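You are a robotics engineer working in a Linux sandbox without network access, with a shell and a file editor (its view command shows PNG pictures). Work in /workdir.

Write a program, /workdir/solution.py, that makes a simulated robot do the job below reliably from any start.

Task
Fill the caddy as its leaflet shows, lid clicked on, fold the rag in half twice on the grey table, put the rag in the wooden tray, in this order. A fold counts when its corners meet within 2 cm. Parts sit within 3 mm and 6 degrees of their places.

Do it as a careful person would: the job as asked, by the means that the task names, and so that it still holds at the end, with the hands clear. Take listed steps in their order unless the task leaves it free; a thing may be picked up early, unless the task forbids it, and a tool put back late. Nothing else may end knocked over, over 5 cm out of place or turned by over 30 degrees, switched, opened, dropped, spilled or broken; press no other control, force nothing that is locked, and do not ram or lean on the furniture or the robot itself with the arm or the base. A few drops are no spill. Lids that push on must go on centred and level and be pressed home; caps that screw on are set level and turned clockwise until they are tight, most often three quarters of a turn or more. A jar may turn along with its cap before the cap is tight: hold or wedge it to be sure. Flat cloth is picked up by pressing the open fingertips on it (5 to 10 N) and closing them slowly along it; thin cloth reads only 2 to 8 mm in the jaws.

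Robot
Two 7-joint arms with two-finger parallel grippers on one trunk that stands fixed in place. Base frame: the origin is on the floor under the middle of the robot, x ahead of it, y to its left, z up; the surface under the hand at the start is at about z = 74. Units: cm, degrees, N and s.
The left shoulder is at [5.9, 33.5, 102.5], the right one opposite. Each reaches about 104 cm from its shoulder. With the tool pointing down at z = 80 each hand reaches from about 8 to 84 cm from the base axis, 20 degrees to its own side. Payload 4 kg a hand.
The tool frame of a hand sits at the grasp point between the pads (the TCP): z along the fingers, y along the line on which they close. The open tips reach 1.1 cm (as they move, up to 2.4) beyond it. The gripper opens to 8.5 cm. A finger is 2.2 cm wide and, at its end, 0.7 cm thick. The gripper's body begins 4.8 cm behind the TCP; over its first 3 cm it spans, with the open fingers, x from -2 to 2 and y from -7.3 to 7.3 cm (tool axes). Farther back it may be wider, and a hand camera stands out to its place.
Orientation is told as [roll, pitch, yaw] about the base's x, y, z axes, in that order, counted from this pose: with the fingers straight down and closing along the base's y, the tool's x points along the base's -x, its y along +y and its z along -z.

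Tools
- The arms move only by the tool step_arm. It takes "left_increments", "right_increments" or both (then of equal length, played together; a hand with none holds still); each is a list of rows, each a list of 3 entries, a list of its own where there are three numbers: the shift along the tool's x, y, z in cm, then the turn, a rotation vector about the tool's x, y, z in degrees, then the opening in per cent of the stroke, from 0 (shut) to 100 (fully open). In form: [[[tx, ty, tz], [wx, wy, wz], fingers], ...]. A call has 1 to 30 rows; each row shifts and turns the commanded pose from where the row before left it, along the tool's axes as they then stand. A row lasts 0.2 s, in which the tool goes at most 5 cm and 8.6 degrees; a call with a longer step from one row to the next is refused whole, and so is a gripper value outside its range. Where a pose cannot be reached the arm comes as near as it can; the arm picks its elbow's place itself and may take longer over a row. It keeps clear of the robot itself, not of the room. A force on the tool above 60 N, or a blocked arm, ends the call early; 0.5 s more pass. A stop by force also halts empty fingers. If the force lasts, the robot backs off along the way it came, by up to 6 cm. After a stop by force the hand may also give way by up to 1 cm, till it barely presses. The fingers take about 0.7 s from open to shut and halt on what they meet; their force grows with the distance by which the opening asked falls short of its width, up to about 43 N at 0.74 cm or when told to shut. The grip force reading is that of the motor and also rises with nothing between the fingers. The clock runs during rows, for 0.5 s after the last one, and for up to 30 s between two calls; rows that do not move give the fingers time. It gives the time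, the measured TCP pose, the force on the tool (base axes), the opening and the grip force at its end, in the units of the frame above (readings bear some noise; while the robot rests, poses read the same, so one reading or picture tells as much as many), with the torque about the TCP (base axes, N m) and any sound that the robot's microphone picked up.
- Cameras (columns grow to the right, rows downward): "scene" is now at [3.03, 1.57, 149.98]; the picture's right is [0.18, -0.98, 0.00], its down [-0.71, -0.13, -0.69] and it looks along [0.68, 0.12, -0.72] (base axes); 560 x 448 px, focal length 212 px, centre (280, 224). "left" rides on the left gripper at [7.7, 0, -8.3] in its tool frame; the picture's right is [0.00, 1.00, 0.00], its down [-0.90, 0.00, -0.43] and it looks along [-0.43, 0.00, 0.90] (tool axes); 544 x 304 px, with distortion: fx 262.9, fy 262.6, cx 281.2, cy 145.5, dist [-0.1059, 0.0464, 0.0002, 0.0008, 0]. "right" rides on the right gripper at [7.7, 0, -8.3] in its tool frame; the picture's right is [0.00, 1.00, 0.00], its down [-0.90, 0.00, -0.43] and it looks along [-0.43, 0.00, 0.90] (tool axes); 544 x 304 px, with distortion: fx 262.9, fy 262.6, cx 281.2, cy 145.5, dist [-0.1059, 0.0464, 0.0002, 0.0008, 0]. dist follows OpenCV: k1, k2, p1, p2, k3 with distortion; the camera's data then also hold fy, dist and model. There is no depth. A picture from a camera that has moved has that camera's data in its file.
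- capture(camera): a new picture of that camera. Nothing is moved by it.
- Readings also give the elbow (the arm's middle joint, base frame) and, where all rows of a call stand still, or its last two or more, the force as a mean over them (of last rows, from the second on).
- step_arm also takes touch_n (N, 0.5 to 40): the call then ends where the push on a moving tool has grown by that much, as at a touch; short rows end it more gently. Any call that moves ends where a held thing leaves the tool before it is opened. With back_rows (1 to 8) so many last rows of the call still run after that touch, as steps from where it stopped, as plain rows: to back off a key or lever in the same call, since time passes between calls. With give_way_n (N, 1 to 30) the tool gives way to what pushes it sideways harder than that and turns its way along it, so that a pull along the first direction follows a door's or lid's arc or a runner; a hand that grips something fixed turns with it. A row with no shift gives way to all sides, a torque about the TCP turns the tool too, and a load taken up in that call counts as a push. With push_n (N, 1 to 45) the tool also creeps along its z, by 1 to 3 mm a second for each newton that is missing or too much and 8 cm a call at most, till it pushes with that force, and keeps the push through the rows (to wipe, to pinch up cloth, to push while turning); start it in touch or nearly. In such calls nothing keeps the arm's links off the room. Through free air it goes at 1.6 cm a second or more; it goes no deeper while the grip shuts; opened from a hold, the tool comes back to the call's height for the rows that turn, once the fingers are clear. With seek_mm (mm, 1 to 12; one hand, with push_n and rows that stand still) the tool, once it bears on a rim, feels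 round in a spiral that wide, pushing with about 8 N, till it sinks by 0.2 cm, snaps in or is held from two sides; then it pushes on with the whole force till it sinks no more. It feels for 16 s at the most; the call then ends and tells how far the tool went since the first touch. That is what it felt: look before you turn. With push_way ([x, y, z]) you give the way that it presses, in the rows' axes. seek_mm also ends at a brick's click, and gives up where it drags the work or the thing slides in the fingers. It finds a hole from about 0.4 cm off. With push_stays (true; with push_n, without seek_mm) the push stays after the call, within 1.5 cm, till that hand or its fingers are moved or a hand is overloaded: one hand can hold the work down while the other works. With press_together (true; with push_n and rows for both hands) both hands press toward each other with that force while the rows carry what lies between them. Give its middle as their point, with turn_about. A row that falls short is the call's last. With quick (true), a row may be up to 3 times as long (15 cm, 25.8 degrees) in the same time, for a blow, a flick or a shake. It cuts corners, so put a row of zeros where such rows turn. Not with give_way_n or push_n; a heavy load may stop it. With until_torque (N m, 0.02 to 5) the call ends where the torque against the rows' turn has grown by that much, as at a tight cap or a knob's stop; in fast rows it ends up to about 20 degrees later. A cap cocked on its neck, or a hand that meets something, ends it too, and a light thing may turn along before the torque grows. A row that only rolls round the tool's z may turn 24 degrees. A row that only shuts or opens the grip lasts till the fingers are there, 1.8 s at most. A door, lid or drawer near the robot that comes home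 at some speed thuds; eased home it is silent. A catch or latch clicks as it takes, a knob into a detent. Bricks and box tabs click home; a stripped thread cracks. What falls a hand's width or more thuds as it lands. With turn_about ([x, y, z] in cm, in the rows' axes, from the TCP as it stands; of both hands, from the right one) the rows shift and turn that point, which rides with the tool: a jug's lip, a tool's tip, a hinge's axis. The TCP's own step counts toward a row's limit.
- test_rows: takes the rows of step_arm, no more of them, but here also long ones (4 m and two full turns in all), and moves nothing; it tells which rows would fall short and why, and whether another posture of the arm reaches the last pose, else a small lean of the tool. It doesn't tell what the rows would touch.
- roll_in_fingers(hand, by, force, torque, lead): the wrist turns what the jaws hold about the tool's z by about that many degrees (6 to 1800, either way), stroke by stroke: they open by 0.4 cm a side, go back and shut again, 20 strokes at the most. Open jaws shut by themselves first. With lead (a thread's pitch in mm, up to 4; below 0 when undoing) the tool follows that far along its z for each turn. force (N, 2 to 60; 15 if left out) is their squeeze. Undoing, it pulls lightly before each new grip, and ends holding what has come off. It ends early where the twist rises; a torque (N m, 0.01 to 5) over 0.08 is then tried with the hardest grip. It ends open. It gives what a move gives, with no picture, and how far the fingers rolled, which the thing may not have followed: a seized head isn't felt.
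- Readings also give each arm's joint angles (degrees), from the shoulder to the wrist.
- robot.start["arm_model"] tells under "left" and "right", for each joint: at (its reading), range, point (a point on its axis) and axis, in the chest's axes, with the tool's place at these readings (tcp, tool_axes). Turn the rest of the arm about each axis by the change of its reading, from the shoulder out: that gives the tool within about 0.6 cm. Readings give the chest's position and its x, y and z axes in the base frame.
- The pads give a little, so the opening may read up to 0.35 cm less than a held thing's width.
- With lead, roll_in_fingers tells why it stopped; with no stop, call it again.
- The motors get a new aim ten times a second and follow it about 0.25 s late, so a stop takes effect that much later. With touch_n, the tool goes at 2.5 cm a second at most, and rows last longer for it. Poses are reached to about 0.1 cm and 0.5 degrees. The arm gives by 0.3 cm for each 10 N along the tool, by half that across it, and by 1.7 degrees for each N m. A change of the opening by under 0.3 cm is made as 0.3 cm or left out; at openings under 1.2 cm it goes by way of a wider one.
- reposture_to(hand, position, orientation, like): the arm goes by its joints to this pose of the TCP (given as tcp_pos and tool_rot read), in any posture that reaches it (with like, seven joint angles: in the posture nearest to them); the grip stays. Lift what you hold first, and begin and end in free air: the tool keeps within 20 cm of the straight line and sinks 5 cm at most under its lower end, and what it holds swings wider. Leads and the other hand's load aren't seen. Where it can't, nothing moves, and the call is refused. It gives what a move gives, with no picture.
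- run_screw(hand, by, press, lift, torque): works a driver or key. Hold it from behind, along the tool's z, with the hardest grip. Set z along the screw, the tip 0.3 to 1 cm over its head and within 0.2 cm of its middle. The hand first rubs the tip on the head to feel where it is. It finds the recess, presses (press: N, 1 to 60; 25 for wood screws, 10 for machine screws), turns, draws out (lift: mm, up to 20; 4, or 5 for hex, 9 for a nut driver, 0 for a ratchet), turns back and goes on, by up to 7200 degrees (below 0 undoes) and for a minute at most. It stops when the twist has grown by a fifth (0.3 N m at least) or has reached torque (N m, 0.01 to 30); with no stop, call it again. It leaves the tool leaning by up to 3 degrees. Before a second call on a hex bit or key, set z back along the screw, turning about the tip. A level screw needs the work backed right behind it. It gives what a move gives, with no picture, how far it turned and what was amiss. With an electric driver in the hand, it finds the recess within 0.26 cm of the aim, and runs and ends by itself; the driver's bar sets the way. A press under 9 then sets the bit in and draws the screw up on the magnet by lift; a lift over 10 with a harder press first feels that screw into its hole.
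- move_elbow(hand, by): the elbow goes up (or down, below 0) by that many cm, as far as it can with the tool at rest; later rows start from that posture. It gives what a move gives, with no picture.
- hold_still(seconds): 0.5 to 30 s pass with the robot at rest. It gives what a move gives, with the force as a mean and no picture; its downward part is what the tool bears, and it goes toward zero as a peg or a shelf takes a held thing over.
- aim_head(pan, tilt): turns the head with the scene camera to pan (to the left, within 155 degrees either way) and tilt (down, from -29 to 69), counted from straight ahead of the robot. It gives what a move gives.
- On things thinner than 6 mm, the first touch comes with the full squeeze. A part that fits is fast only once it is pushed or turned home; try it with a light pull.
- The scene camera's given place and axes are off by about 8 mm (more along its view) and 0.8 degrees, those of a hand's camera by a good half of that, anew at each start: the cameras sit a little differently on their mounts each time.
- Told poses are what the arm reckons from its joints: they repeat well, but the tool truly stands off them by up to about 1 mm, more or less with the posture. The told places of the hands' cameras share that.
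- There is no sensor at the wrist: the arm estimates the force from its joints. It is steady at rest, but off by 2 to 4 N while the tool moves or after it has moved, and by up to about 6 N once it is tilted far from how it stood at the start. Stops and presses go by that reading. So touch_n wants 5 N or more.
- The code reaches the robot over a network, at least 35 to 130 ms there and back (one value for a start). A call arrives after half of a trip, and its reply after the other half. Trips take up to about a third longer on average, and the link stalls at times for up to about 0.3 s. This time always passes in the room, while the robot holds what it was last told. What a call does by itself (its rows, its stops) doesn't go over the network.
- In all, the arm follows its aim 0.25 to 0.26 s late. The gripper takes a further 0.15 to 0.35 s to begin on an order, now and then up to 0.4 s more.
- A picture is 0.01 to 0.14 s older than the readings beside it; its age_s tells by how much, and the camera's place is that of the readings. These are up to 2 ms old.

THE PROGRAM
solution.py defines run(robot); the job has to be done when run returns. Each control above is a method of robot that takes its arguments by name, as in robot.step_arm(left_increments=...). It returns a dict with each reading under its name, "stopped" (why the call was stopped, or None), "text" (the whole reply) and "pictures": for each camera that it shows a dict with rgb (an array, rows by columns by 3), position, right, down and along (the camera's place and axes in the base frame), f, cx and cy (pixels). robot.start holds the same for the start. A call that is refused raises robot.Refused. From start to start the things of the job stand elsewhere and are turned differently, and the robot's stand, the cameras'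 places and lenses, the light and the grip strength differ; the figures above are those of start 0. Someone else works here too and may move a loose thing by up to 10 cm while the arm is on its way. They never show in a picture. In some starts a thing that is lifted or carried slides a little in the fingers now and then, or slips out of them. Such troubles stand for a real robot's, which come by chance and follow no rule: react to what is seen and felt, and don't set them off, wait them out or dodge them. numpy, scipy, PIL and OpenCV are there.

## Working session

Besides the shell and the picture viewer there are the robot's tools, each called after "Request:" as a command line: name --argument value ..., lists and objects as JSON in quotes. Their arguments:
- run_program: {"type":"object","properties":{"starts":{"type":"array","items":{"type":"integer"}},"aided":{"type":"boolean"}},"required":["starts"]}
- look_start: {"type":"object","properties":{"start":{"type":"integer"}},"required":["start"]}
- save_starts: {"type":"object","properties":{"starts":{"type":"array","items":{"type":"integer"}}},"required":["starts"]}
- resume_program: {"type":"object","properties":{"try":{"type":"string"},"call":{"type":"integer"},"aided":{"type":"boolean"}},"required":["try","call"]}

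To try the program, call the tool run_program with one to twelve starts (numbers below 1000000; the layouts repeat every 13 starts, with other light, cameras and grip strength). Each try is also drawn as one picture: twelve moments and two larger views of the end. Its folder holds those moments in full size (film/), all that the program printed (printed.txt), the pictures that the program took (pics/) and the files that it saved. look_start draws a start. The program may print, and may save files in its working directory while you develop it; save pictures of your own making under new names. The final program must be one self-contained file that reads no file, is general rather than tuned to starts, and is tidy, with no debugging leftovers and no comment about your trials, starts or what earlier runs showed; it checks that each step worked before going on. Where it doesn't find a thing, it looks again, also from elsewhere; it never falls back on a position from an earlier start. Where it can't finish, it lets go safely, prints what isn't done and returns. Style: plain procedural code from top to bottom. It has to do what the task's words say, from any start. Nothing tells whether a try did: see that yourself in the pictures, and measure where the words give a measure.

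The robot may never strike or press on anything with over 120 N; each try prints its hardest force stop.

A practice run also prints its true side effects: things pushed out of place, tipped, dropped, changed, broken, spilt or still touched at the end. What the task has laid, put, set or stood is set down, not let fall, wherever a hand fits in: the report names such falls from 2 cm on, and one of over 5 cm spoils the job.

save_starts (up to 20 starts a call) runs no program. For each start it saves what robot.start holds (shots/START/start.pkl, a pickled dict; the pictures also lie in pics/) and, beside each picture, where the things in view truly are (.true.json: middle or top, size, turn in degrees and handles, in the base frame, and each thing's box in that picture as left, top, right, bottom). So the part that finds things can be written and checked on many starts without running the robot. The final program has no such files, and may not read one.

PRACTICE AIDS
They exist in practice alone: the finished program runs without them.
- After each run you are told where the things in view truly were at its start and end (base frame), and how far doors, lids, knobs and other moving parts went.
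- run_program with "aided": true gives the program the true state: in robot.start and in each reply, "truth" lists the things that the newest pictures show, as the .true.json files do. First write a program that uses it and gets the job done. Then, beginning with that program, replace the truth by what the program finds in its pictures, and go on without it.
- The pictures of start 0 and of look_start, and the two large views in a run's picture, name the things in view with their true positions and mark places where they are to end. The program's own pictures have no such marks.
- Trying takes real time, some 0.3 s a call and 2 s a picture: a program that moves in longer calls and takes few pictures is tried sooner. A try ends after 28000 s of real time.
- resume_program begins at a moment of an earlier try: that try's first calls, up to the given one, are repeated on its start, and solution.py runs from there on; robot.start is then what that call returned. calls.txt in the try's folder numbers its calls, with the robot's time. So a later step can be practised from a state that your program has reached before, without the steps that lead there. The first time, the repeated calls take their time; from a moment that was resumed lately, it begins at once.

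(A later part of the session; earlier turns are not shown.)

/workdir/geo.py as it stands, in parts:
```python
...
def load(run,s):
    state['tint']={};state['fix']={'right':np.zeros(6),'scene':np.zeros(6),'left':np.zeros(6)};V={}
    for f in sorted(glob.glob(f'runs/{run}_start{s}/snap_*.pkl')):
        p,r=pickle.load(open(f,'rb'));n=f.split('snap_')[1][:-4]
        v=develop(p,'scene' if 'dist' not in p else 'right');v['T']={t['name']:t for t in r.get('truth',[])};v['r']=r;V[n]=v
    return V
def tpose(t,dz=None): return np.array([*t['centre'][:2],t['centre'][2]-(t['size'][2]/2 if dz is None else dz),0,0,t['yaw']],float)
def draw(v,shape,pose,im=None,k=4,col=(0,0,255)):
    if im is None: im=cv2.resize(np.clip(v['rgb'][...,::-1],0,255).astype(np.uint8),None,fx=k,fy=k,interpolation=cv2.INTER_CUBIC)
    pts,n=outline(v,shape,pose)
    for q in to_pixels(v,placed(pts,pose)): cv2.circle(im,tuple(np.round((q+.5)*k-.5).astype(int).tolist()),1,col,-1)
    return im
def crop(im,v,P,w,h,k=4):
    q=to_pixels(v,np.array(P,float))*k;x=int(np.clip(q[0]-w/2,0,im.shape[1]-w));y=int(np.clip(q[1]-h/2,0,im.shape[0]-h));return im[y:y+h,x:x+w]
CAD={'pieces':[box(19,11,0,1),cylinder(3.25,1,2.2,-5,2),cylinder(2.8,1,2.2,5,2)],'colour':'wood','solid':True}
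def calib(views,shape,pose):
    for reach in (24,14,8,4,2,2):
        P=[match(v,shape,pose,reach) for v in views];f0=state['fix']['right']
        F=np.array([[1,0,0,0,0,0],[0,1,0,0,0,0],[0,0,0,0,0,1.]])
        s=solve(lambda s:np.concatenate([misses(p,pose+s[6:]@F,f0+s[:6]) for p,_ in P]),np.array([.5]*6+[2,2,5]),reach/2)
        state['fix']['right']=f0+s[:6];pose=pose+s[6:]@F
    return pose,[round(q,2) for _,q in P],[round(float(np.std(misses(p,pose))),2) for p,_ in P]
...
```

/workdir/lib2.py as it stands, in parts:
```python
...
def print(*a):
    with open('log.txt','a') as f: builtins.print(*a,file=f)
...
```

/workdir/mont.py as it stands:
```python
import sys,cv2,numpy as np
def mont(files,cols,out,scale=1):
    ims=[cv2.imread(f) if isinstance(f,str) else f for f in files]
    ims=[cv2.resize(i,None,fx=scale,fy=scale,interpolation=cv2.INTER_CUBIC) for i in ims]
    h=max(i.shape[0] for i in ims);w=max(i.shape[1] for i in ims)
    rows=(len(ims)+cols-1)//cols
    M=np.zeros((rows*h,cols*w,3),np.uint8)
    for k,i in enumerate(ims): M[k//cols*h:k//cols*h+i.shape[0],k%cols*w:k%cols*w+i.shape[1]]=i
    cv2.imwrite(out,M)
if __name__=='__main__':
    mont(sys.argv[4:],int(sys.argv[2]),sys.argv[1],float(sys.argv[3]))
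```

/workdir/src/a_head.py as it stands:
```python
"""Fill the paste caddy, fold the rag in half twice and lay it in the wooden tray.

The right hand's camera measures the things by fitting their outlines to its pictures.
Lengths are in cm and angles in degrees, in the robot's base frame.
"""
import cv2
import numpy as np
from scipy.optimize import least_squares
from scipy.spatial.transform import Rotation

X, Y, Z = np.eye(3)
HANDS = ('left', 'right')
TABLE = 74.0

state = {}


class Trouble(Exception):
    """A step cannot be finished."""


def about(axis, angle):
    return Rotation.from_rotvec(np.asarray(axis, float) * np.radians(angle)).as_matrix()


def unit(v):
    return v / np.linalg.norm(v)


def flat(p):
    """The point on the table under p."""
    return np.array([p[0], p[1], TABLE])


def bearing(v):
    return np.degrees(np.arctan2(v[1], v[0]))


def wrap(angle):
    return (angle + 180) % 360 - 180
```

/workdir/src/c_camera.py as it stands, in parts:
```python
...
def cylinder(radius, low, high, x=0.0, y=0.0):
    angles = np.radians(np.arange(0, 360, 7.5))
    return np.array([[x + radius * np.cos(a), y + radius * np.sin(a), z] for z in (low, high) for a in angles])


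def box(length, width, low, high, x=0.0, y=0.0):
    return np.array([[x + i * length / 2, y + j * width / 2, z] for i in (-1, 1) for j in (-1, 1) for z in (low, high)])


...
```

```bash
cd /workdir && cat cloth.py; echo ------; cat cl2.py; echo -----; cat cl6.py; echo -----; cat cl8.py; echo -----; cat cl9.py; echo ----; cat mock.py lg.sh pm.py sm.py
```

```text
def pinch(hs,w,n=7,rows=12,unload=False):
    g=pct(w)
    still({h:[g]*8 for h in hs},push_n=n);show('push',hs)
    still({h:list(np.linspace(g,0,rows))+[0,0] for h in hs},push_n=n);show('shut',hs)
    if unload:
        path({h:[(CMD[h][0]+UP*z,CMD[h][1],0) for z in (.1,.2,.3,.4,.5,.5,.5,.5)] for h in hs});show('unload',hs)
def arc(G,R,f,pts,g=0,**kw):
    ax=np.cross(UP,f)
    P={h:[] for h in G}
    for h in G:
        for s,z,t in pts:
            Rt=about(ax,t)@R[h];P[h].append((G[h]+s*f+z*UP-2.42*Rt[:,2],Rt,g))
    path(P,**kw)
def release(hs,g=28):
    still({h:[g]*3 for h in hs})
    path({h:[(CMD[h][0]-CMD[h][1][:,2]*5,CMD[h][1],g)] for h in hs},step=1)
    path({h:[(CMD[h][0]+UP*14,CMD[h][1],g)] for h in hs})
def rel(c,f):
    B=np.array([f,np.cross(UP,f),UP]);m=c.mean(0)
    return ' '.join('(%+.1f %+.1f %+.1f)'%tuple(B@(x-m)) for x in c)
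def fold(G,R,f,L,up,dn,w,n=7,tag='',**kw):
    g=pct(w)
    path({h:[(tcp(G[h],R[h],w)+12*UP,R[h],g),(tcp(G[h],R[h],w)+1*UP,R[h],g)] for h in G});show('above',J=True)
    pinch(list(G),w,n,**kw);o=f'{tag} w={[W(h) for h in G]}'
    arc(G,R,f,up,step=2);show('lift',J=True)
    c=rag('left','hang'+tag);o+=f'{[W(h) for h in G]} hang {rel(c,f)} z{c[:,2].mean()-74-up[-1][1]:.1f}'
    arc(G,R,f,dn,step=1.5);show('laid',J=True)
    c=rag('left','laid'+tag);o+=f'\n=      laid {rel(c,f)} {max(gaps(c))}'
    release(list(G))
    c=rag('left','end'+tag);snap('right');o+=f'\n=      end  {rel(c,f)} MAX {max(gaps(c))} top {S["top"]} {S["open"]}'
    S['o']=o
    return c
def optionI(c,w=5,io=1,ic=2.5,t=6,n=7,bias=0,**kw):
    ex,ey,a=frame(c[3]-c[0]+c[2]-c[1]);c[:,2]=74
    home('left',[45,20,100],a+270);home('right',[45,-22,100],a+90)
    G={'left':(c[0]+c[3])/2-3*ey-.4*ex,'right':(c[1]+c[2])/2+3*ey-.2*ex}
    c=fold(G,{'left':down(a-90),'right':down(a+90)},ex,15,[(-4,9,0),(-16,16,0)],[(-10,11,0),(-3,5,20),(1,1.2,30)],4.5,tag='1')
    print('= fold1',c[0]-c[3],c[1]-c[2],S['top'])
    e=c[0]+c[3]-c[1]-c[2];ex,ey,a=frame([e[1],-e[0]]);m=c.mean(0)+bias*ey;m[2]=74
    R={'left':about(ey,t)@down(a+180),'right':about(ey,-t)@down(a)}
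    G={'right':m+io*ex,'left':m+(14.6-ic)*ex}
    go({'right':(G['right']-14*ey-3*ex+22*UP,a+360,50),'left':(G['left']+10*ey+22*UP,a+180,50)})
    return fold(G,R,-ey,18,[(-4,9,0),(-18,20,0)],[(-6,15,0),(4,7,10),(11,1.2,20)],w,n,tag='2',**kw)
def optionII(c,w=5,io=3,ic=3,n=7,bias=0,**kw):
    ex,ey,a=frame(c[3]-c[0]+c[2]-c[1]);c[:,2]=74
    home('left',[45,20,100],a+180);home('right',[40,-22,100],a+180)
    G={'left':(c[2]+c[3])/2-4.5*ex,'right':(c[1]+c[0])/2+5*ex}
    R={'left':about(ey,-10)@down(a+180),'right':down(a+180)}
    go({'right':(G['right']+20*UP,a+180,50),'left':(G['left']+20*UP,a+180,50)})
    c=fold(G,R,-ey,18,[(-4,9,0),(-14,19,0)],[(-6,14,0),(2,7,10),(9,1.2,20)],4.5,tag='1')
    print('= fold1',c[0]-c[1],c[3]-c[2],S['top'])
    ex,ey,a=frame(c[3]-c[0]+c[2]-c[1]);m=c.mean(0)+bias*ex;m[2]=74
    G={'left':m-io*ey,'right':m-(17.6-ic)*ey}
    go({'right':(G['right']-8*ey+22*UP,a+90,50),'left':(G['left']+8*ey+22*UP,a+270,50)})
    return fold(G,{'left':down(a-90),'right':down(a+90)},ex,15,[(-4,9,0),(-21,17,0)],[(-21,11,0),(-12,9,0),(-3,5,20),(2,1.2,30)],w,n,tag='2',**kw)
def carry(G,R,C0,pts,g=0,**kw):
    # pts: (x, y, z, turn about the vertical, lay tilt); C0 is the middle between the finger tips
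    P={h:[] for h in G}
    for x,y,z,yaw,t in pts:
        Z=about(UP,yaw);T=about(S['axis'],t)
        for h in G:
            Rt=Z@T@R[h];P[h].append((np.array([x,y,74+z])+Z@(G[h]-C0)-2.42*Rt[:,2],Rt,g))
    return path(P,**kw)
def second(c,edge,w=6,io=1,ic=2.3,t=6,n=7,bias=.25,yc=3,turn=90,tilt=30,low=11,**kw):
    e=c[0]+c[3]-c[1]-c[2];ex,ey,a=frame([e[1],-e[0]]);m=c.mean(0)+bias*ey;m[2]=74
    R={'left':about(ey,t)@down(a+180),'right':about(ey,-t)@down(a)}
    G={'right':m+io*ex,'left':m+(14.6-ic)*ex};g=pct(w)
    go({'right':(G['right']-14*ey-3*ex+22*UP,a+360,g),'left':(G['left']+10*ey+22*UP,a+180,g)})
    path({h:[(tcp(G[h],R[h],w)+12*UP,R[h],g),(tcp(G[h],R[h],w)+1*UP,R[h],g)] for h in G});show('above',J=True)
    pinch(list(G),w,n,**kw)
    c1=rag('left');sg=-np.sign((c-c.mean(0))@ey)
    print('= pinch w',[(W(h),S['r'][h+'_finger_force']) for h in G],'in',sg*((c1-c)@ey),'left',-sg*((c1-m)@ey),'top',S['top'])
    C=(G['left']+G['right'])/2;S['axis']=ex
    carry(G,R,C,[(C[0],C[1],4,0,0)],step=.7)
    carry(G,R,C,[(C[0],C[1],19,0,0)],step=2)
    c=rag('left','hang');print('= hang w',[(W(h),S['r'][h+'_finger_force']) for h in G],rel(c,-ey),'z %.1f'%(c[:,2].mean()-93),'top',S['top'])
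    T=turn-a
    carry(G,R,C,[(edge-3,yc,19,T,0)],step=2,turn=5);show('turned',J=True)
    carry(G,R,C,[(edge-3,yc,low,T,0),(edge+6,yc,low-2,T,0),(edge+15,yc,5,T,tilt*.7),(edge+21,yc,1.2,T,tilt)],step=1.5);show('laid',J=True)
    f=about(UP,T)@-ey
    c=rag('left','laid');print('= laid',rel(c,f),max(gaps(c)))
    release(list(G))
    c=rag('left','end');snap('right');print('= end ',rel(c,f),'MAX',max(gaps(c)),'top',S['top'],S['open'])
    return c
def first(c,edge):
    ex,ey,a=frame(c[3]-c[0]+c[2]-c[1]);c[:,2]=74
    home('left',[45,20,100],a+270);home('right',[45,-22,100],a+90)
    R={'left':down(a-90),'right':down(a+90)}
    G={'left':(c[0]+c[3])/2-3*ey+.2*ex,'right':(c[1]+c[2])/2+3*ey+.2*ex}
    c=fold(G,R,ex,15,[(-4,9,0),(-20,16,0)],[(-20,11,0),(-12,9,0),(-3,5,20),(2,1.2,30)],5.6,tag='1')
    print('= fold1',c[0]-c[3],c[1]-c[2],S['top'])
    return c
------
def grab(G,R,w,n=7,tag=''):
    g=pct(w)
    path({h:[(tcp(G[h],R[h],w)+12*UP,R[h],g),(tcp(G[h],R[h],w)+1*UP,R[h],g)] for h in G});show('above',list(G),J=True)
    pinch(list(G),w,n)
    return [W(h) for h in G]
def f1A(c,edge):
    ex,ey,a=frame(c[3]-c[0]+c[2]-c[1]);c[:,2]=74
    home('left',[45,20,100],a+270);home('right',[45,-22,100],a+90)
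    R={'left':down(a-90),'right':down(a+90)}
    G={'left':(c[0]+c[3])/2-3*ey-.1*ex,'right':(c[1]+c[2])/2+3*ey-.1*ex}
    ws=grab(G,R,4.5)
    arc(G,R,ex,[(-4,9,0),(-20,16,0)],step=2)
    arc(G,R,ex,[(-20,11,0),(-12,9,0),(-3,5,15),(1,1.2,20)],step=1.5);show('laid',J=True)
    release(list(G));c=rag('left')
    print('= fold1A',ws,c[0]-c[3],c[1]-c[2],S['top'])
    return c
def f1B(c,edge,io=3.5,ic=2.5,t=18,w=4.5):
    ex,ey,a=frame(c[3]-c[0]+c[2]-c[1]);c[:,2]=74
    home('left',[45,20,100],a+180);home('right',[40,-22,100],a+180)
    G={'left':(c[2]+c[3])/2-ic*ex,'right':(c[1]+c[0])/2+io*ex}
    R={'left':about(ey,-t)@down(a+180),'right':about(ey,-6)@down(a+180)}
    path({h:[(tcp(G[h],R[h],w)+16*UP-4*ex,R[h],pct(w))] for h in G})
    ws=grab(G,R,w)
    G={h:G[h]-1*ex for h in G}
    arc(G,R,ey,[(-4,9,0),(-14,19,0)],step=2);show('lift',J=True)
    c=rag('left');print('= hang1',rel(c,ey),'z %.1f'%(c[:,2].mean()-93))
    arc(G,R,ey,[(-6,14,0),(2,7,10),(9,1.2,20)],step=1.5);show('laid',J=True)
    release(list(G));c=rag('left')
    print('= fold1B',ws,c[0]-c[1],c[3]-c[2],S['top'])
    return c
def comb(G,R,C,edge,T,L,yc,tilt=20,low=10):
    carry(G,R,C,[(edge-3,yc,L+1,T,0)],step=2,turn=5);show('out',J=True)
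    carry(G,R,C,[(edge-3,yc,low,T,0),(edge+6,yc,low-2,T,0),(edge+L-3,yc,4.5,T,tilt*.7),(edge+L+3,yc,1.2,T,tilt)],step=1.5);show('laid',J=True)
    f=np.array([1.,0,0])
    c=rag('left','laid');print('= laid',rel(c,f),max(gaps(c)))
    release(list(G))
    c=rag('left','end');print('= end ',rel(c,f),'MAX',max(gaps(c)),'top',S['top'],S['open'],'at',c.mean(0)-[edge,yc,74])
    return c
def f2A(c,edge,yc,w=5,io=1,ic=2.3):
    e=c[0]+c[3]-c[1]-c[2];ex,ey,a=frame([e[1],-e[0]]);m=c.mean(0);m[2]=74
    R={'left':about(ey,7)@down(a+180),'right':about(ey,-16)@down(a+180)}
    G={'right':m+io*ex,'left':m+(14.6-ic)*ex};g=pct(w)
    go({'right':(G['right']-14*ey-8*ex+22*UP,a+180,g),'left':(G['left']+10*ey+22*UP,a+180,g)})
    path({h:[(tcp(G[h],R[h],w)+18*UP+(10 if h=='left' else -14)*ey,R[h],g)] for h in G})
    ws=grab(G,R,w);C=(G['left']+G['right'])/2;S['axis']=ex
    carry(G,R,C,[(C[0],C[1],4,0,0)],step=.7);carry(G,R,C,[(C[0],C[1],19,0,0)],step=2)
    c=rag('left','hang');print('= hang',ws,[W(h) for h in G],rel(c,-ey),'z %.1f'%(c[:,2].mean()-93))
    return comb(G,R,C,edge,90-a,18,yc)
def f2B(c,edge,yc,w=5,io=2.5,ic=2.5):
    ex,ey,a=frame(c[3]-c[0]+c[2]-c[1]);m=c.mean(0);m[2]=74
    G={'right':m+io*ey,'left':m+(17.6-ic)*ey};g=pct(w)
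    R={'left':about(ex,-6)@down(a-90),'right':about(ex,6)@down(a+90)}
    go({'right':(G['right']-12*ey+22*UP,a+90,g),'left':(G['left']+10*ey+22*UP,a+270,g)})
    ws=grab(G,R,w);C=(G['left']+G['right'])/2;S['axis']=ey
    carry(G,R,C,[(C[0],C[1],4,0,0)],step=.7);carry(G,R,C,[(C[0],C[1],16,0,0)],step=2)
    c=rag('left','hang');print('= hang',ws,[W(h) for h in G],rel(c,ex),'z %.1f'%(c[:,2].mean()-90))
    return comb(G,R,C,edge,-a,15,yc)
def views(m):
    go({'right':([35,-30,105],90,50)})
    go({'left':(m+[0,0,22],180,100)});snap('left','top')
    go({'left':(m+[4,-6,10],180,100)});snap('left','near')
-----
EX=np.array([1.,0,0]);EY=np.array([0,1.,0]);HS=('left','right')
SH={'left':np.array([5.9,33.5,102.5]),'right':np.array([5.9,-33.5,102.5])}
def fit(h,p,R,lo=25.5,hi=69):
    for i in range(120):
        v=p-33.3*R[:,2]-SH[h];d=np.linalg.norm(v)
        if lo<=d<=hi: break
        ax=np.cross(R[:,2],v);R=about(ax/np.linalg.norm(ax),.5 if d>hi else -.5)@R
    return R
def tip(h):
    return CMD[h][0]+2.42*CMD[h][1][:,2]
def T_(h,p,R,g=0):
    p=np.array(p,float);R=fit(h,p,R);return (p-2.42*R[:,2],R,g)
def run_(st,L,**kw):
    q=[st(*x) for x in L];path({h:[k[h] for k in q] for h in q[0]},**kw)
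def f1E(c,edge,yc,d=3.3,th=75,il=2.3,tl=15,tr=0):
    ex,ey,a=frame(c[3]-c[0]+c[2]-c[1]);c[:,2]=74
    home('left',[45,20,100],a+90);home('right',[45,-22,100],a+270)
    R={'left':down(a+90),'right':down(a+270)}
    G={'left':(c[0]+c[3])/2-il*ey-.1*ex,'right':(c[1]+c[2])/2+3*ey-.1*ex}
    ws=grab(G,R,4.5);C=c.mean(0)-.1*ex
    Z=about(UP,th);F=np.array([edge-d,yc,0])+Z@[13.5,-18.1,0];y=F[1]-9
    P=F-Z@[4,0,0]
    def st(x,y,z,t,f):
        Q=about(UP,t-a);return {h:T_(h,np.array([x,y,74+z])+Q@(G[h]-C),Q@about(ey,f*(tl if h=='left' else tr))@R[h]) for h in G}
    run_(st,[(C[0]-4,C[1],9,a,0),(edge-2,y,16,0,0)],step=3)
    run_(st,[(edge-2,y,11,0,0),(edge+6,y,9,th*.3,0),(edge+12,y+1.5,7.5,th*.7,.3),(P[0],P[1],4.5,th,.7),(F[0],F[1],1.2,th,1)],step=2);show('laid',J=True)
    h='right';still({h:[28]*3})
    path({h:[(CMD[h][0]+UP*3,CMD[h][1],28)]},step=1)
    path({h:[(CMD[h][0]+UP*12-[6,8,0],CMD[h][1],28)]})
    c=rag('left')
    print('= fold1E',ws,Z.T@(c[0]-c[3]),Z.T@(c[1]-c[2]),S['top'],'corner',c[0]-[edge,yc,74],c[3]-[edge,yc,74])
    return c
def pad(L,R,w,n=UP,g=None):
    y=R[:,1]*np.sign(R[:,1]@n)
    return (np.array(L,float)-ext(w)*R[:,2]+y*w/2,R,pct(w if g is None else g))
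def held(c,idx,h):
    p,R=pose(h);t=p+2.42*R[:,2]
    return ' '.join(str(R.T@(c[i]-t)) for i in idx)
def scoop(x,y,tau=48,w=8,low=-2.6,top=.2):
    h='right';Rf=lambda t:about(EX,t)@down(180)
    R=fit(h,np.array([x,y,74.]),Rf(tau),25)
    go({h:([x+12,y-12,96],180,pct(w))})
    path({h:[pad((x+2,y-6,86),Rf(20),w),pad((x,y-5,77),Rf(32),w),pad((x,y-4.5,74+low),Rf(38),w)]});show('down',[h],J=True)
    path({h:[pad((x,y-.5,74+low),R,w)]},step=2);snap(h)
    path({h:[pad((x,y-.5,73),R,w),pad((x,y,74+top),R,w)]},step=.8);show('scooped',[h],J=True);snap(h)
    ws=[8,7,6,5,4,3,2.3,1.6,1,.5,0,0,0]
    path({h:[pad((x,y,74+top),R,ws[i],UP,ws[min(i+1,12)]) for i in range(13)]});show('shut',[h])
    return W(h)
def let_go(back,up=(.3,3)):
    L=tip('right');R=CMD['right'][1];pl=CMD['left']
    path({'right':[pad(L,R,w,UP,g) for w,g in((0,.8),(.8,1.6),(1.6,2.4),(2.4,2.4),(2.4,2.4))],'left':[(pl[0],pl[1],28)]*5})
    path({'right':[pad(L+back*2.5+up[0]*UP,R,2.4),pad(L+back*4.5+up[1]*UP,R,2.4)],'left':[(pl[0]+UP*2,pl[1],28),(pl[0]+UP*5,pl[1],28)]},step=.8)
    return L
def rep(tag,u,cam='right'):
    c=rag(cam);print('= '+tag,rel(c,u),'MAX',max(gaps(c)),S['top'],S['open']);return c
def f2F(c,edge,ye,tau=48,b=2,xg=2.2,th=75,hc=15,reach=21.5):
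    P=(c[0]+c[3])/2;P[2]=74
    w=scoop(edge-xg,P[1]+b,tau);c=rag('right');o=f'= grip {w} {held(c,(0,3),"right")}'
    TR=tip('right');TR[2]=74;D=tip('left')-TR;D[2]=0
    Z=about(UP,th);u=Z@-EY;nv=Z@EX;O=np.array([edge,ye,74.]);B=np.array([u,nv,UP])
    def st(s,z,ta,lean,n=0):
        p=O+s*u+n*nv+z*UP
        return {'right':T_('right',p,about(EX,ta)@down(180)),'left':T_('left',p+D,Z@about(EX,-lean)@about(EY,12)@down(90))}
    s0,n0,_=B@(TR-O)
    run_(st,[(s0,3,tau,0,n0),(s0+1,14,40,5,n0),(-3,35,30,10)],step=3);show('up',J=True)
    c=rag('right');f=lambda c,i:' '.join(str(B@(c[k]-O)) for k in i)
    print(o,'up',[W(h) for h in HS],held(c,(0,3),'right'),'tail',f(c,(1,2)))
    run_(st,[(-3,22,30,10),(8,hc+2,30,0),(reach,hc,30,0)],step=2.5);show('combed',J=True)
    c=rag('right');snap('left');snap('scene');print('= combed',f(c,(1,2)))
    E=B@((c[1]+c[2])/2-O);bu,bn,_=B@(TR-P)
    r=16-bu;sf=E[0]+bu+r;n=E[1]+bn
    run_(st,[(sf-r*np.sin(t),1.1+(r-.5)*np.cos(t),30+15*t/1.57,5*t/1.57,n) for t in np.radians([10,30,50,70,82,90])],step=1.5);show('laid',J=True)
    c=rag('right');print('= laid',f(c,(0,1,2,3)),'b %.1f %.1f'%(bu,bn));snap('left')
    L=let_go(-EY)
    path({'right':[T_('right',L-EY*12+16*UP+8*EX,down(180),28)],'left':[(CMD['left'][0]+UP*14+8*EX,down(90+th),28)]})
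    c=rep('FOLD',u);snap('left')
    return c
def slide(c,edge,th=75,d=3.3,n=5):
    Z=about(UP,th);u=Z@-EY;nv=Z@EX;P=c.mean(0);P[2]=74;h='left';R=down(90+th);G=P+5*u+6.5*nv
    dx=edge-d-P[0]
    path({h:[(G+UP*10,R,90),(G+UP*2.8,R,90)]});still({h:[90]*8},push_n=n);show('press',[h])
    path({h:[(CMD[h][0]+dx*EX,R,90)]},step=.6,push_n=n);show('slid',[h])
    path({h:[(CMD[h][0]+UP*14,R,90)]})
    c=rep('slid',u,'left');print('=   at',c.mean(0)-P-[dx,0,0])
    return c
def transfer(c,edge,T,th=75,tau=48,b=2,xg=2.2,w=5,th3=82):
    Z=about(UP,th);u=Z@-EY;nv=Z@EX;P=c.mean(0);P[2]=74
    G={'left':P+15.8*u+2.6*nv};R={'left':about(u,-10)@down(180+th)}
    go({'left':(G['left']+10*nv+20*UP,180+th,pct(w))})
    ws=scoop(edge-xg,P[1]+b,tau);c=rag('right');o=f'= grip {ws} {held(c,range(4),"right")}'
    ws=grab(G,R,w);snap('left')
    TR=tip('right');TR[2]=74;D=G['left']-TR-.7*u
    t=np.array(T['wooden tray'].get('top') or T['wooden tray']['centre']);Z3=about(UP,th3);u3=Z3@-EY;n3=Z3@EX;F=t-7*u3-5*n3;F[2]=74
    def st(p,z,tt,ta,lean):
        Q=about(UP,tt-th);p=p+z*UP
        return {'right':T_('right',p,about(EX,ta)@down(180)),'left':T_('left',p+Q@D,about(EX,lean)@Q@R['left'])}
    run_(st,[(TR,3,th,tau,0),(TR+2*EX+5*EY,10,th,45,5),(TR+6*EX+9*EY,19,th3,40,10)],step=2.5);show('lifted',J=True)
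    c=rag('right');snap('scene');print(o,ws,'up',[W(h) for h in HS],held(c,range(4),'right'))
    run_(st,[(F+14*n3,19,th3,55,20),(F+14*n3,14,th3,60,20),(F+10*n3,10,th3,55,20),(F+4*n3,5,th3,45,15),(F,1.7,th3,35,10)],step=2);show('in',J=True)
    rep('in',u3);snap('left')
    back=-CMD['right'][1][:,2]*[1,1,0];L=let_go(back/np.linalg.norm(back)*.7,(1.5,5))
    path({'right':[T_('right',L-EY*20+18*UP,about(EX,20)@down(180),28)],'left':[(CMD['left'][0]+UP*14,CMD['left'][1],28)]})
    c=rep('TRAY',u3,'left');snap('right')
    return c
-----
def scoop(x,y,tau=45,w=8,low=-3.0,top=0.):
    h='right';Rf=lambda t:about(EX,t)@down(180)
    while np.linalg.norm(np.array([x,y-.5,74.])-33.3*Rf(tau)[:,2]-SH[h])<24.6: tau-=1
    R=Rf(tau)
    go({h:([x+10,y-10,96],180,pct(w))})
    path({h:[pad((x-.5,y-5,86),Rf(20),w),pad((x-.5,y-4.5,79),Rf(28),w)]})
    path({h:[pad((x-.3,y-4.5,76),Rf(tau-13),w),pad((x-.2,y-4,74+low),Rf(tau-9),w)]},step=1.5);show('down',[h],J=True)
    path({h:[pad((x,y-.5,74+low),R,w),pad((x,y-.5,73),R,w),pad((x,y,74+top),R,w)]},step=1);show('scooped',[h],J=True);snap(h)
    ws=[8,7,6,5,4,3,2.3,1.6,1,.5,0,0,0]
    path({h:[pad((x,y,74+top),R,ws[i],UP,ws[min(i+1,12)]) for i in range(13)]});show('shut',[h])
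    return W(h),tau
def f2H(c,edge,ye,b=2,xg=2.8,th=75,th2=88,hc=15,reach=22.5,off=.2,r=15.3):
    P=(c[0]+c[3])/2;P[2]=74
    w,tau=scoop(edge-xg,P[1]+b);c=rag('right');o=f'= grip {w} {tau} {held(c,(0,3),"right")}'
    TR=tip('right');TR[2]=74;D=about(UP,th2-th)@(tip('left')-TR);D[2]=0
    Z=about(UP,th2);u=Z@-EY;nv=Z@EX;O=np.array([edge,ye,74.]);B=np.array([u,nv,UP]);du,dn,_=B@D;dn-=.6
    def st(s,z,ta,lean,al,n=0,t=th2):
        p=O+s*u+n*nv+z*UP;al=np.radians(al)
        return {'right':T_('right',p,about(EX,ta)@down(180)),'left':T_('left',p+about(UP,t-th2)@(dn*nv+du*(np.cos(al)*u-np.sin(al)*UP)),about(UP,t)@about(EX,-lean)@about(EY,12)@down(90))}
    s0,n0,_=B@(TR-O)
    run_(st,[(s0,3,tau,0,0,n0,th),(s0+1,14,40,5,40,n0,th),(-3,30,30,10,80,2),(-6,36,30,10,80,2)],step=3);show('up',J=True)
    c=rag('right');f=lambda c,i:' '.join(str(B@(c[k]-O)) for k in i)
    print(o,'up',[W(h) for h in HS],held(c,(0,3),'right'),'tail',f(c,(1,2)),'D %.1f %.1f'%(du,dn))
    run_(st,[(-6,22,30,10,80,2),(0,hc+3,30,5,90,2),(10,hc,30,0,100,2),(reach,hc,30,0,100,2)],step=2.5);show('combed',J=True)
    c=rag('right');snap('scene');o='= combed '+f(c,(1,2))
    E=B@((c[1]+c[2])/2-O);bu=.7;bn=3.0
    sf=E[0]+bu+off+r+.5
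    A=lambda L:[(sf-r*np.sin(t),1.2+(r-.8)*np.cos(t),30+(tau-30)*t/1.57,5*t/1.57,80*np.cos(t),2+(E[1]+bn-2)*min(1,t)) for t in np.radians(L)]
    run_(st,A([10,30,50]),step=1.5);c=rag('right');o+=' mid '+f(c,(1,2))
    run_(st,A([70,82]),step=1.5);c=rag('right');o+=' low '+f(c,(1,2))
    q=A([90])[0];run_(st,[(q[0]-.5,)+q[1:]],step=.8);show('laid',J=True)
    c=rag('right');print(o,'\n= laid',f(c,(0,1,2,3)))
    L=let_go(-EY)
    path({'right':[T_('right',L-EY*12+16*UP+8*EX,down(180),28)],'left':[(CMD['left'][0]+UP*14+8*EX,down(90+th2),28)]})
    c=rep('FOLD',u);print('=  ',f(c,(0,1,2,3)));snap('left')
    return c
def slide(c,edge,yt,th=88,d=3.3,n=5):
    Z=about(UP,th);u=Z@-EY;nv=Z@EX;P=c.mean(0);P[2]=74;h='left';R=down(90+th);G=P+5*u+6.5*nv
    m=np.array([edge-d-P[0],yt-P[1],0])
    path({h:[(G+UP*10,R,90),(G+UP*2.8,R,90)]});still({h:[90]*8},push_n=n);show('press',[h])
    path({h:[(CMD[h][0]+m,R,90)]},step=.6,push_n=n);show('slid',[h])
    path({h:[(CMD[h][0]+UP*14,R,90)]})
    c=rep('slid',u,'left');print('=   at',c.mean(0)-P-m)
    return c
def transfer(c,edge,T,th=88,b=2,xg=2.8,w=5,inner=14.3):
    Z=about(UP,th);u=Z@-EY;nv=Z@EX;P=c.mean(0);P[0]-=74-P[2];P[2]=74;h='left'
    G=P+(inner+w/2)*u+2.6*nv;R=about(u,-8)@down(180+th)
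    go({h:(G+10*nv+20*UP,180+th,pct(w))})
    ws,tau=scoop(edge-xg,P[1]+b);c=rag('right');o=f'= grip {ws} {tau} {held(c,range(4),"right")}'
    g=pct(w)
    path({h:[(tcp(G,R,w)+12*UP,R,g),(tcp(G,R,w)+1.5*UP,R,g)]});still({h:[g]*8},push_n=6);show('push');snap('left')
    p=CMD[h][0]
    path({h:[(p-u*(w-x)/2,R,pct(max(0,x-.4))) for x in list(np.linspace(w,.6,12))+[.6,.6]]},push_n=6);still({h:[0,0]});show('shut');snap('left')
    c=rag('right');o+=f' pinch {W(h)} {held(c,range(4),"right")}'
    TR=tip('right');TR[2]=74;D=tip('left')-TR-.8*u;D[2]=0
    t=np.array(T['wooden tray'].get('top') or T['wooden tray']['centre']);F=t-7.5*u-4.5*nv;F[2]=74
    def st(p,z,ta,lean):
        p=p+z*UP
        return {'right':T_('right',p,about(EX,ta)@down(180)),'left':T_('left',p+D,about(EX,lean)@R)}
    run_(st,[(TR,3,tau,0),(TR+2*EX+5*EY,10,45,5),(TR+6*EX+9*EY,19,40,10)],step=2.5);show('lifted',J=True)
    c=rag('right');snap('scene');print(o,'\n=   up',[W(h) for h in HS],held(c,range(4),'right'))
    run_(st,[(F+14*nv,19,55,20),(F+14*nv,14,60,20),(F+10*nv,10,55,20),(F+4*nv,5,45,15),(F,1.7,35,10)],step=2);show('in',J=True)
    rep('in',u);snap('left')
    back=-CMD['right'][1][:,2]*[1,1,0];L=let_go(back/np.linalg.norm(back)*.7,(1.5,5))
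    path({'right':[T_('right',L-EY*20+18*UP,about(EX,20)@down(180),28)],'left':[(CMD['left'][0]+UP*14,CMD['left'][1],28)]})
    c=rep('TRAY',u,'left');snap('right')
    return c
-----
def f2I(c,edge,ye,b=2,xg=2.8,th=75,th2=88,hc=15,reach=22.5,off=.8,slack=.25,dz=0,bn=2.9):
    P=(c[0]+c[3])/2;P[2]=74
    w,tau=scoop(edge-xg,P[1]+b);c=rag('right');o=f'= grip {w} {tau} {held(c,(0,3),"right")}'
    TR=tip('right');TR[2]=74;D=about(UP,th2-th)@(tip('left')-TR);D[2]=0
    Z=about(UP,th2);u=Z@-EY;nv=Z@EX;O=np.array([edge,ye,74.]);B=np.array([u,nv,UP]);du,dn,_=B@D;dn-=slack
    def st(s,z,ta,lean,dz,n=0,t=th2):
        p=O+s*u+n*nv+z*UP
        return {'right':T_('right',p,about(EX,ta)@down(180)),'left':T_('left',p+about(UP,t-th2)@(dn*nv+du*u)+dz*UP,about(UP,t)@about(EX,-lean)@about(EY,12)@down(90))}
    s0,n0,_=B@(TR-O)
    run_(st,[(s0,3,tau,0,0,n0,th),(s0+1,14,40,5,dz,n0,th),(-3,30,30,10,dz),(-6,36,30,10,dz)],step=3);show('up',J=True)
    c=rag('right');f=lambda c,i:' '.join(str(B@(c[k]-O)) for k in i);d=lambda c:B@(c[1]-c[2])
    o+=f" F{S['r']['right_wrist_force'][1]} up {d(c)}"
    run_(st,[(-6,22,30,10,dz),(0,hc+3,30,5,dz),(10,hc,30,0,dz),(reach,hc,30,0,dz)],step=2.5);show('combed',J=True)
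    c=rag('right');snap('scene');E=B@((c[1]+c[2])/2-O);o+=f' combed {d(c)} E{E[:2]}'
    m=lambda c:(B@((c[1]+c[2])/2-O)-E)[:2];tp=lambda c:(B@((c[0]+c[3])/2-O)-E)[:2]
    n=E[1]+bn;t=th2-np.degrees((E[1]+bn)/34)*0
    run_(st,[(E[0]+s,z,ta,le,q,n*k) for s,z,ta,le,q,k in [(14.5,14.2,33,0,0,.2),(10,11.8,37,2,0,.5),(6,7.8,40,4,.3,.8),(3.2,3.5,tau,5,.8,1)]],step=1.5)
    c=rag('right');o+=f'\n=    tail moved {m(c)}'
    run_(st,[(E[0]+off+.9,1.9,tau,5,1.2,n),(E[0]+off,1.6,tau,5,1.2,n),(E[0]+off,1.2,tau,5,.8,n)],step=.7);show('laid',J=True)
    c=rag('right');o+=f' {m(c)} top {tp(c)}'
    L=let_go(-EY)
    path({'right':[T_('right',L-EY*12+16*UP+8*EX,down(180),28)],'left':[(CMD['left'][0]+UP*14+8*EX,down(90+th2),28)]})
    c=rag('right');snap('left');print(o,'free',m(c),tp(c),'ERR',tp(c)-m(c),'03',(B@(c[0]-c[3]))[:2],'12',d(c)[:2],'MAX',max(gaps(c)))
    return c
----
import sys,os,pickle,json,runpy,copy,numpy as np
from scipy.spatial.transform import Rotation as Rot
R0=np.diag([-1.,1,-1])
class Refused(Exception): pass
class M:
    Refused=Refused
    def __init__(s,k):
        s.start=pickle.load(open(f'/workdir/shots/{k%13}/start.pkl','rb'))
        s.truth=json.load(open(f'/workdir/shots/{k%13}/pics/000_scene.true.json'))['things'];s.start['truth']=s.truth
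        s.r=copy.deepcopy(s.start);s.r['text']='';s.r['stopped']=None
    def step_arm(s,**kw):
        n=set()
        for h in ('left','right'):
            rows=kw.get(h+'_increments')
            if rows is None: continue
            json.dumps(rows);assert 1<=len(rows)<=30;n.add(len(rows))
            p=np.array(s.r[h+'_tcp_pos']);R=Rot.from_euler('xyz',s.r[h+'_tool_rot'],degrees=True).as_matrix()@R0
            for t,w,g in rows:
                q=3 if kw.get('quick') else 1
                assert np.linalg.norm(t)<=5*q and np.linalg.norm(w)<=8.6*q and 0<=g<=100,(t,w,g)
                p=p+R@t;R=R@Rot.from_rotvec(w,degrees=True).as_matrix()
            s.r[h+'_tcp_pos']=p.round(2).tolist();s.r[h+'_tool_rot']=Rot.from_matrix(R@R0).as_euler('xyz',degrees=True).round(1).tolist();s.r[h+'_width']=round(max(.4,g*.0852),2)
        assert len(n)==1
        s.r['clock']=round(s.r['clock']+.5+.2*n.pop(),1)
        return copy.copy(s.r)
    def reposture_to(s,hand,position,orientation,like=None):
        json.dumps([position,orientation,like]);s.r[hand+'_tcp_pos']=position;s.r[hand+'_tool_rot']=orientation
        if like: s.r[hand+'_joint angles']=like
        return copy.copy(s.r)
    def capture(s,camera): return copy.copy(s.r)
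    def __getattr__(s,n): return lambda **kw: copy.copy(s.r)
for k in sys.argv[1:]:
    d=f'/tmp/mock_start{k}';os.makedirs(d,exist_ok=True);os.chdir(d)
    if os.path.exists('log.txt'): os.remove('log.txt')
    m=M(int(k));runpy.run_path('/workdir/solution.py')['run'](m);print('mock ok',k,m.r['clock'])
#!/bin/bash
for d in $(ls -d runs/$1_start* | sort -t t -k3 -n); do grep -hE '^(=|!!)' $d/log.txt | cut -c1-${2:-170}; done
import sys,glob
from mont import mont
# pm.py out cols scale run:start:i,j,k ...
fs=[]
for a in sys.argv[4:]:
    r,s,idx=a.split(':');L=sorted(glob.glob(f'runs/{r}_start{s}/pics/*.png'))[3:]
    fs+=[L[int(i)] for i in idx.split(',')]
mont(fs,int(sys.argv[2]),'v/'+sys.argv[1]+'.png',float(sys.argv[3]))
import sys,glob,pickle,cv2
from mont import mont
ims=[]
for a in sys.argv[4:]:
    r,s,idx=a.split(':')
    for i in idx.split(','):
        f=glob.glob(f'runs/{r}_start{s}/snap_{int(i):02d}_*.pkl')[0]
        im=pickle.load(open(f,'rb'))[0]['rgb'][...,::-1].copy();cv2.putText(im,f.split('snap_')[1][:-4],(5,16),0,.5,(0,0,255),1);ims.append(im)
mont(ims,int(sys.argv[2]),'v/'+sys.argv[1]+'.png',float(sys.argv[3]))
```

```bash
cd /workdir && ls runs | grep 029; ls runs/029_start0; cat shots/0/pics/000_scene.true.json | python3 -c "
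import json,sys
d=json.load(sys.stdin)
for t in (d if isinstance(d,list) else d.get('things',d)): print(json.dumps(t)[:600])"
```

```text
029_start0
029_start1
029_start2
029_start5
calls.txt
film
film.png
log.txt
pics
printed.txt
snap_01_scene.pkl
snap_02_wide0.pkl
snap_03_cal90.pkl
snap_04_cal180.pkl
snap_05_cal270.pkl
snap_06_over_jar.pkl
snap_07_near_jar.pkl
snap_08_held_jar.pkl
snap_09_above_jar.pkl
snap_10_low_jar.pkl
snap_11_done_jar.pkl
solution.py
{"name": "paste caddy", "centre": [49.2, -24.7, 75.4], "size": [19.0, 11.0, 2.8], "yaw": -88.0, "tilt": 0, "foot_top_z": [74.0, 76.8], "box": [342, 271, 397, 305]}
{"name": "paste jar", "centre": [71.3, -11.2, 77.0], "size": [5.0, 5.0, 6.0], "yaw": 64.0, "tilt": 0, "foot_top_z": [74.0, 80.0], "box": [328, 228, 341, 244]}
{"name": "sponge damper", "centre": [70.8, -19.3, 75.7], "size": [4.2, 4.2, 3.4], "yaw": -79.0, "tilt": 0, "foot_top_z": [74.0, 77.4], "box": [346, 236, 357, 247]}
{"name": "round brush", "centre": [60.2, -26.9, 75.9], "size": [15.0, 1.4, 1.4], "yaw": -76.0, "tilt": 15, "foot_top_z": [75.0, 76.7], "box": [354, 260, 390, 265]}
{"name": "jar lid", "centre": [80.4, -25.3, 74.7], "size": [5.2, 5.2, 1.4], "yaw": -108.0, "tilt": 0, "foot_top_z": [74.0, 75.4], "box": [357, 225, 369, 234]}
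{"name": "rag", "centre": [59.5, 10.2, 74.1], "corners": [[74.1, -8.0, 74.1], [74.0, 28.2, 74.3], [44.0, 29.0, 74.1], [44.1, -7.2, 74.1]], "top_z": 74.3, "own_corners": [[44.0, 29.0, 74.1], [44.1, -7.2, 74.1], [74.1, -8.0, 74.1], [74.0, 28.2, 74.3]], "lies_open": 1.0, "box": [232, 224, 327, 291]}
{"name": "grey table", "top": [70.3, 11.0, 74.0], "size": [102.0, 58.0], "yaw": -90.0}
{"name": "wooden tray", "top": [59.3, 46.5, 74.5], "size": [21.6, 25.6], "yaw": -90.0}
{"name": "brush rest", "centre": [59.7, -25.4, 74.9], "size": [11.0, 3.6, 1.9], "yaw": -76.0, "tilt": 0, "foot_top_z": [74.0, 75.9], "box": [353, 259, 381, 269]}
```

```bash
cd /workdir && ls runs/029_start1 runs/029_start2 runs/029_start5 | tr '\n' ' '; ./lg.sh 029 240; rm -f v/a.png; python3 sm.py a 3 1 029:1:2,3,4,6,7,8,9,10,11
```

```text
runs/029_start1: calls.txt film film.png log.txt pics printed.txt snap_01_scene.pkl snap_02_wide0.pkl snap_03_cal90.pkl snap_04_cal180.pkl snap_05_cal270.pkl snap_06_over_jar.pkl snap_07_near_jar.pkl snap_08_held_jar.pkl snap_09_above_jar.pkl snap_10_low_jar.pkl snap_11_done_jar.pkl snap_12_over_lid.pkl snap_13_near_lid.pkl snap_14_held_lid.pkl snap_15_above_lid.pkl snap_16_low_lid.pkl snap_17_done_lid.pkl snap_18_over_per.pkl snap_19_near_per.pkl snap_20_held_per.pkl snap_21_above_per.pkl snap_22_low_per.pkl snap_23_done_per.pkl snap_24_over_ush.pkl snap_25_near_ush.pkl snap_26_held_ush.pkl snap_27_above_ush.pkl snap_28_low_ush.pkl snap_29_done_ush.pkl solution.py  runs/029_start2: calls.txt film film.png log.txt pics printed.txt snap_01_scene.pkl snap_02_wide0.pkl snap_03_cal90.pkl snap_04_cal180.pkl snap_05_cal270.pkl snap_06_over_jar.pkl snap_07_near_jar.pkl snap_08_held_jar.pkl snap_09_above_jar.pkl snap_10_low_jar.pkl snap_11_done_jar.pkl solution.py  runs/029_start5: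 calls.txt film film.png log.txt pics printed.txt snap_01_scene.pkl snap_02_wide0.pkl snap_03_cal90.pkl snap_04_cal180.pkl snap_05_cal270.pkl snap_06_over_jar.pkl snap_07_near_jar.pkl snap_08_held_jar.pkl snap_09_above_jar.pkl snap_10_low_jar.pkl snap_11_done_jar.pkl snap_12_over_lid.pkl snap_13_near_lid.pkl snap_14_held_lid.pkl snap_15_above_lid.pkl snap_16_low_lid.pkl snap_17_done_lid.pkl snap_18_over_per.pkl snap_19_near_per.pkl snap_20_held_per.pkl snap_21_above_per.pkl snap_22_low_per.pkl snap_23_done_per.pkl snap_24_over_ush.pkl snap_25_near_ush.pkl snap_26_held_ush.pkl snap_27_above_ush.pkl snap_28_low_ush.pkl snap_29_done_ush.pkl solution.py == start 0
= paste jar yaw 330 178 cl 1.3 w 4.99 in [-0.1 -0.   2.4] [-0.1 -0.   2.4] t0 touch 0.96 F0.5 
=     [-5.   1.9  4. ] yaw 4.0 tilt 0 foot [75.0, 81.0]
!! None ['right hand out of reach, approached as far as the arm can: row 8 (row 8: joint 4 at its end (1 is at the shoul']
== start 1
= paste jar yaw 30 135 cl 1.9 w 4.99 in [-0.1 -0.   2.4] [-0.1 -0.   2.3] t0 touch 0.91 F1.0 
=     [-5.  2.  4.] yaw 0.0 tilt 0 foot [75.0, 81.0]
= jar lid yaw 150 180 cl 2.0 w 5.21 in [ 0.1 -0.   1.7] [ 0.1 -0.   1.7] t0 touch 6.27 F2.3 push 4.33 F17.4 ['heard: snap'] 
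=     [-5.   2.   6.8] yaw 106.0 tilt 0 foot [80.1, 81.5]
= sponge damper yaw 90 170 cl 2.0 w 4.15 in [ 0.1 -0.   2.3] [0.1 0.1 2.3] t0 touch 1.06 F2.5 
=     [5.  2.1 2.7] yaw -45.0 tilt 0 foot [75.0, 78.4]
= round brush yaw 274 108 cl 1.2 w 1.32 in [-0.1 -0.   1.5] [-0.   0.   1.6] t15 touch 0.88 F2.6 
=     [ 0.1 -3.4  2.6] yaw 0.0 tilt 15 foot [75.7, 77.4]
= end 
=   paste jar [-5.  2.  4.] yaw 2.0 tilt 0 foot [75.0, 81.0] 
=   jar lid [-5.   2.   6.8] yaw 106.0 tilt 0 foot [80.1, 81.5] [46.6, -33.9, 75.4] [46.6, -33.9, 75.4]
== start 2
= paste jar yaw 340 207 cl 2.0 w 4.92 in [-0.1  0.   2.3] [0.  0.  2.3] t0 touch 0.89 F0.2 
=     [-4.9  2.1  4. ] yaw 0.0 tilt 0 foot [75.0, 81.0]
!! None ['right hand out of reach, approached as far as the arm can: row 9 (row 9: joint 4 at its end (1 is at the shoul']
== start 5
= paste jar yaw 30 93 cl 2.0 w 4.97 in [-0.  -0.   2.3] [-0.1  0.   2.3] t0 touch 0.86 F-1.0 
=     [-4.9  2.   4. ] yaw 0.0 tilt 0 foot [75.0, 81.0]
= jar lid yaw 200 200 cl 1.8 w 5.11 in [ 0.1 -0.   1.6] [0.1 0.  1.6] t0 touch 6.07 F-1.4 push 5.42 F21.8 [] 
=     [-4.9  2.   6.8] yaw -12.0 tilt 0 foot [80.1, 81.5]
= sponge damper yaw 140 180 cl 2.0 w 4.2 in [0.2 0.  2.1] [0.3 0.  2.1] t0 touch 1.71 F-1.0 
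=     [4.9 2.  2.7] yaw 118.0 tilt 0 foot [75.0, 78.4]
= round brush yaw 93 178 cl 1.2 w 1.32 in [-0.   0.   1.5] [ 0.  -0.   1.5] t14 touch 0.60 F-1.7 
=     [ 0.  -3.4  2.6] yaw 0.0 tilt 15 foot [75.7, 77.4]
= end 
=   paste jar [-5.  2.  4.] yaw -1.0 tilt 0 foot [75.0, 81.0] 
=   jar lid [-5.   2.   6.8] yaw -12.0 tilt 0 foot [80.1, 81.5] [40.9, -48.3, 75.4] [40.8, -48.3, 75.4]
```

View /workdir/v/a.png

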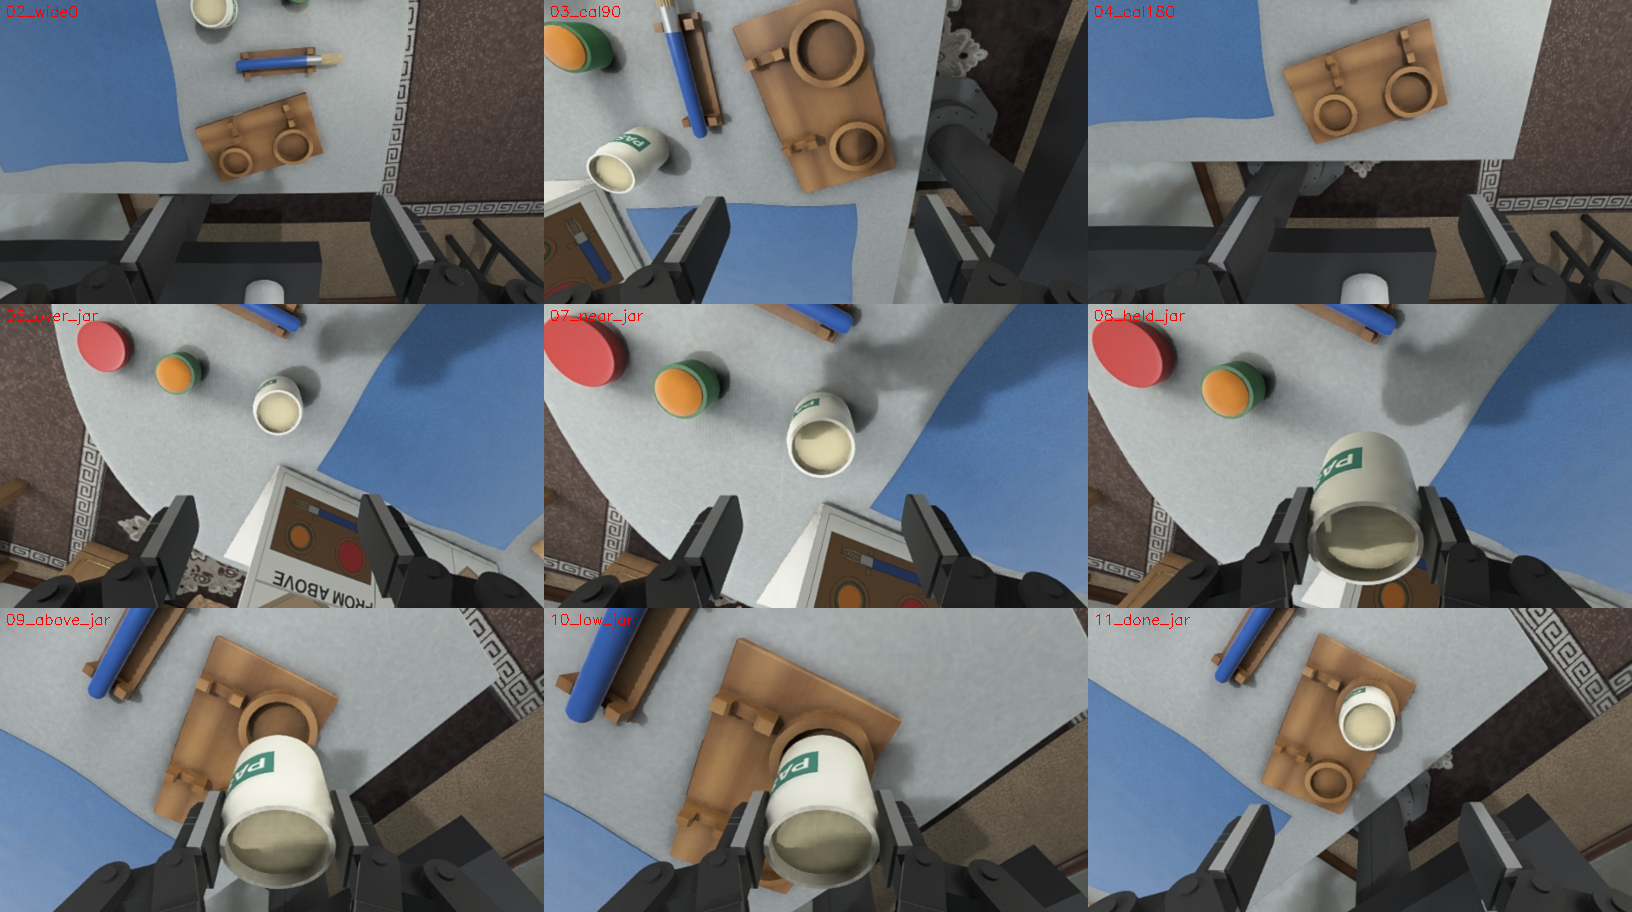

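```bash
cd /workdir && cat > g2.py <<'EOF'
from geo import *
def ready(s):
    V=load('029',s);vs=[V[n] for n in V if 'cal' in n or 'wide' in n];t=tpose(vs[0]['T']['paste caddy'])
    pose,q,sd=calib(vs,CAD,t);return V
def get(V,tag): return [V[n] for n in V if n.endswith(tag)][0]
if __name__=='__main__':
    rows=[]
    V=ready(1)
    SH={'paste jar':[cylinder(2.5,0,6)],'jar lid':[cylinder(2.6,0,1.4)],'sponge damper':[cylinder(2.1,0,3.4)],'round brush':[box(15,1.4,0,1.4)]}
    for tags in (('near_','held_'),):
      for pre in ('near_','held_','done_'):
        row=[]
        for n in SH:
            v=get(V,pre+n[-3:]);t=v['T'][n];sh={'pieces':SH[n],'solid':True,'colour':None}
            im=draw(v,sh,tpose(t),k=3);row.append(crop(im,v,t['centre'],420,420,3))
        rows.append(np.hstack(row))
    cv2.imwrite('v/a.png',np.vstack(rows))
EOF
rm -f v/a.png; python3 g2.py
```

```text
(no output)
```

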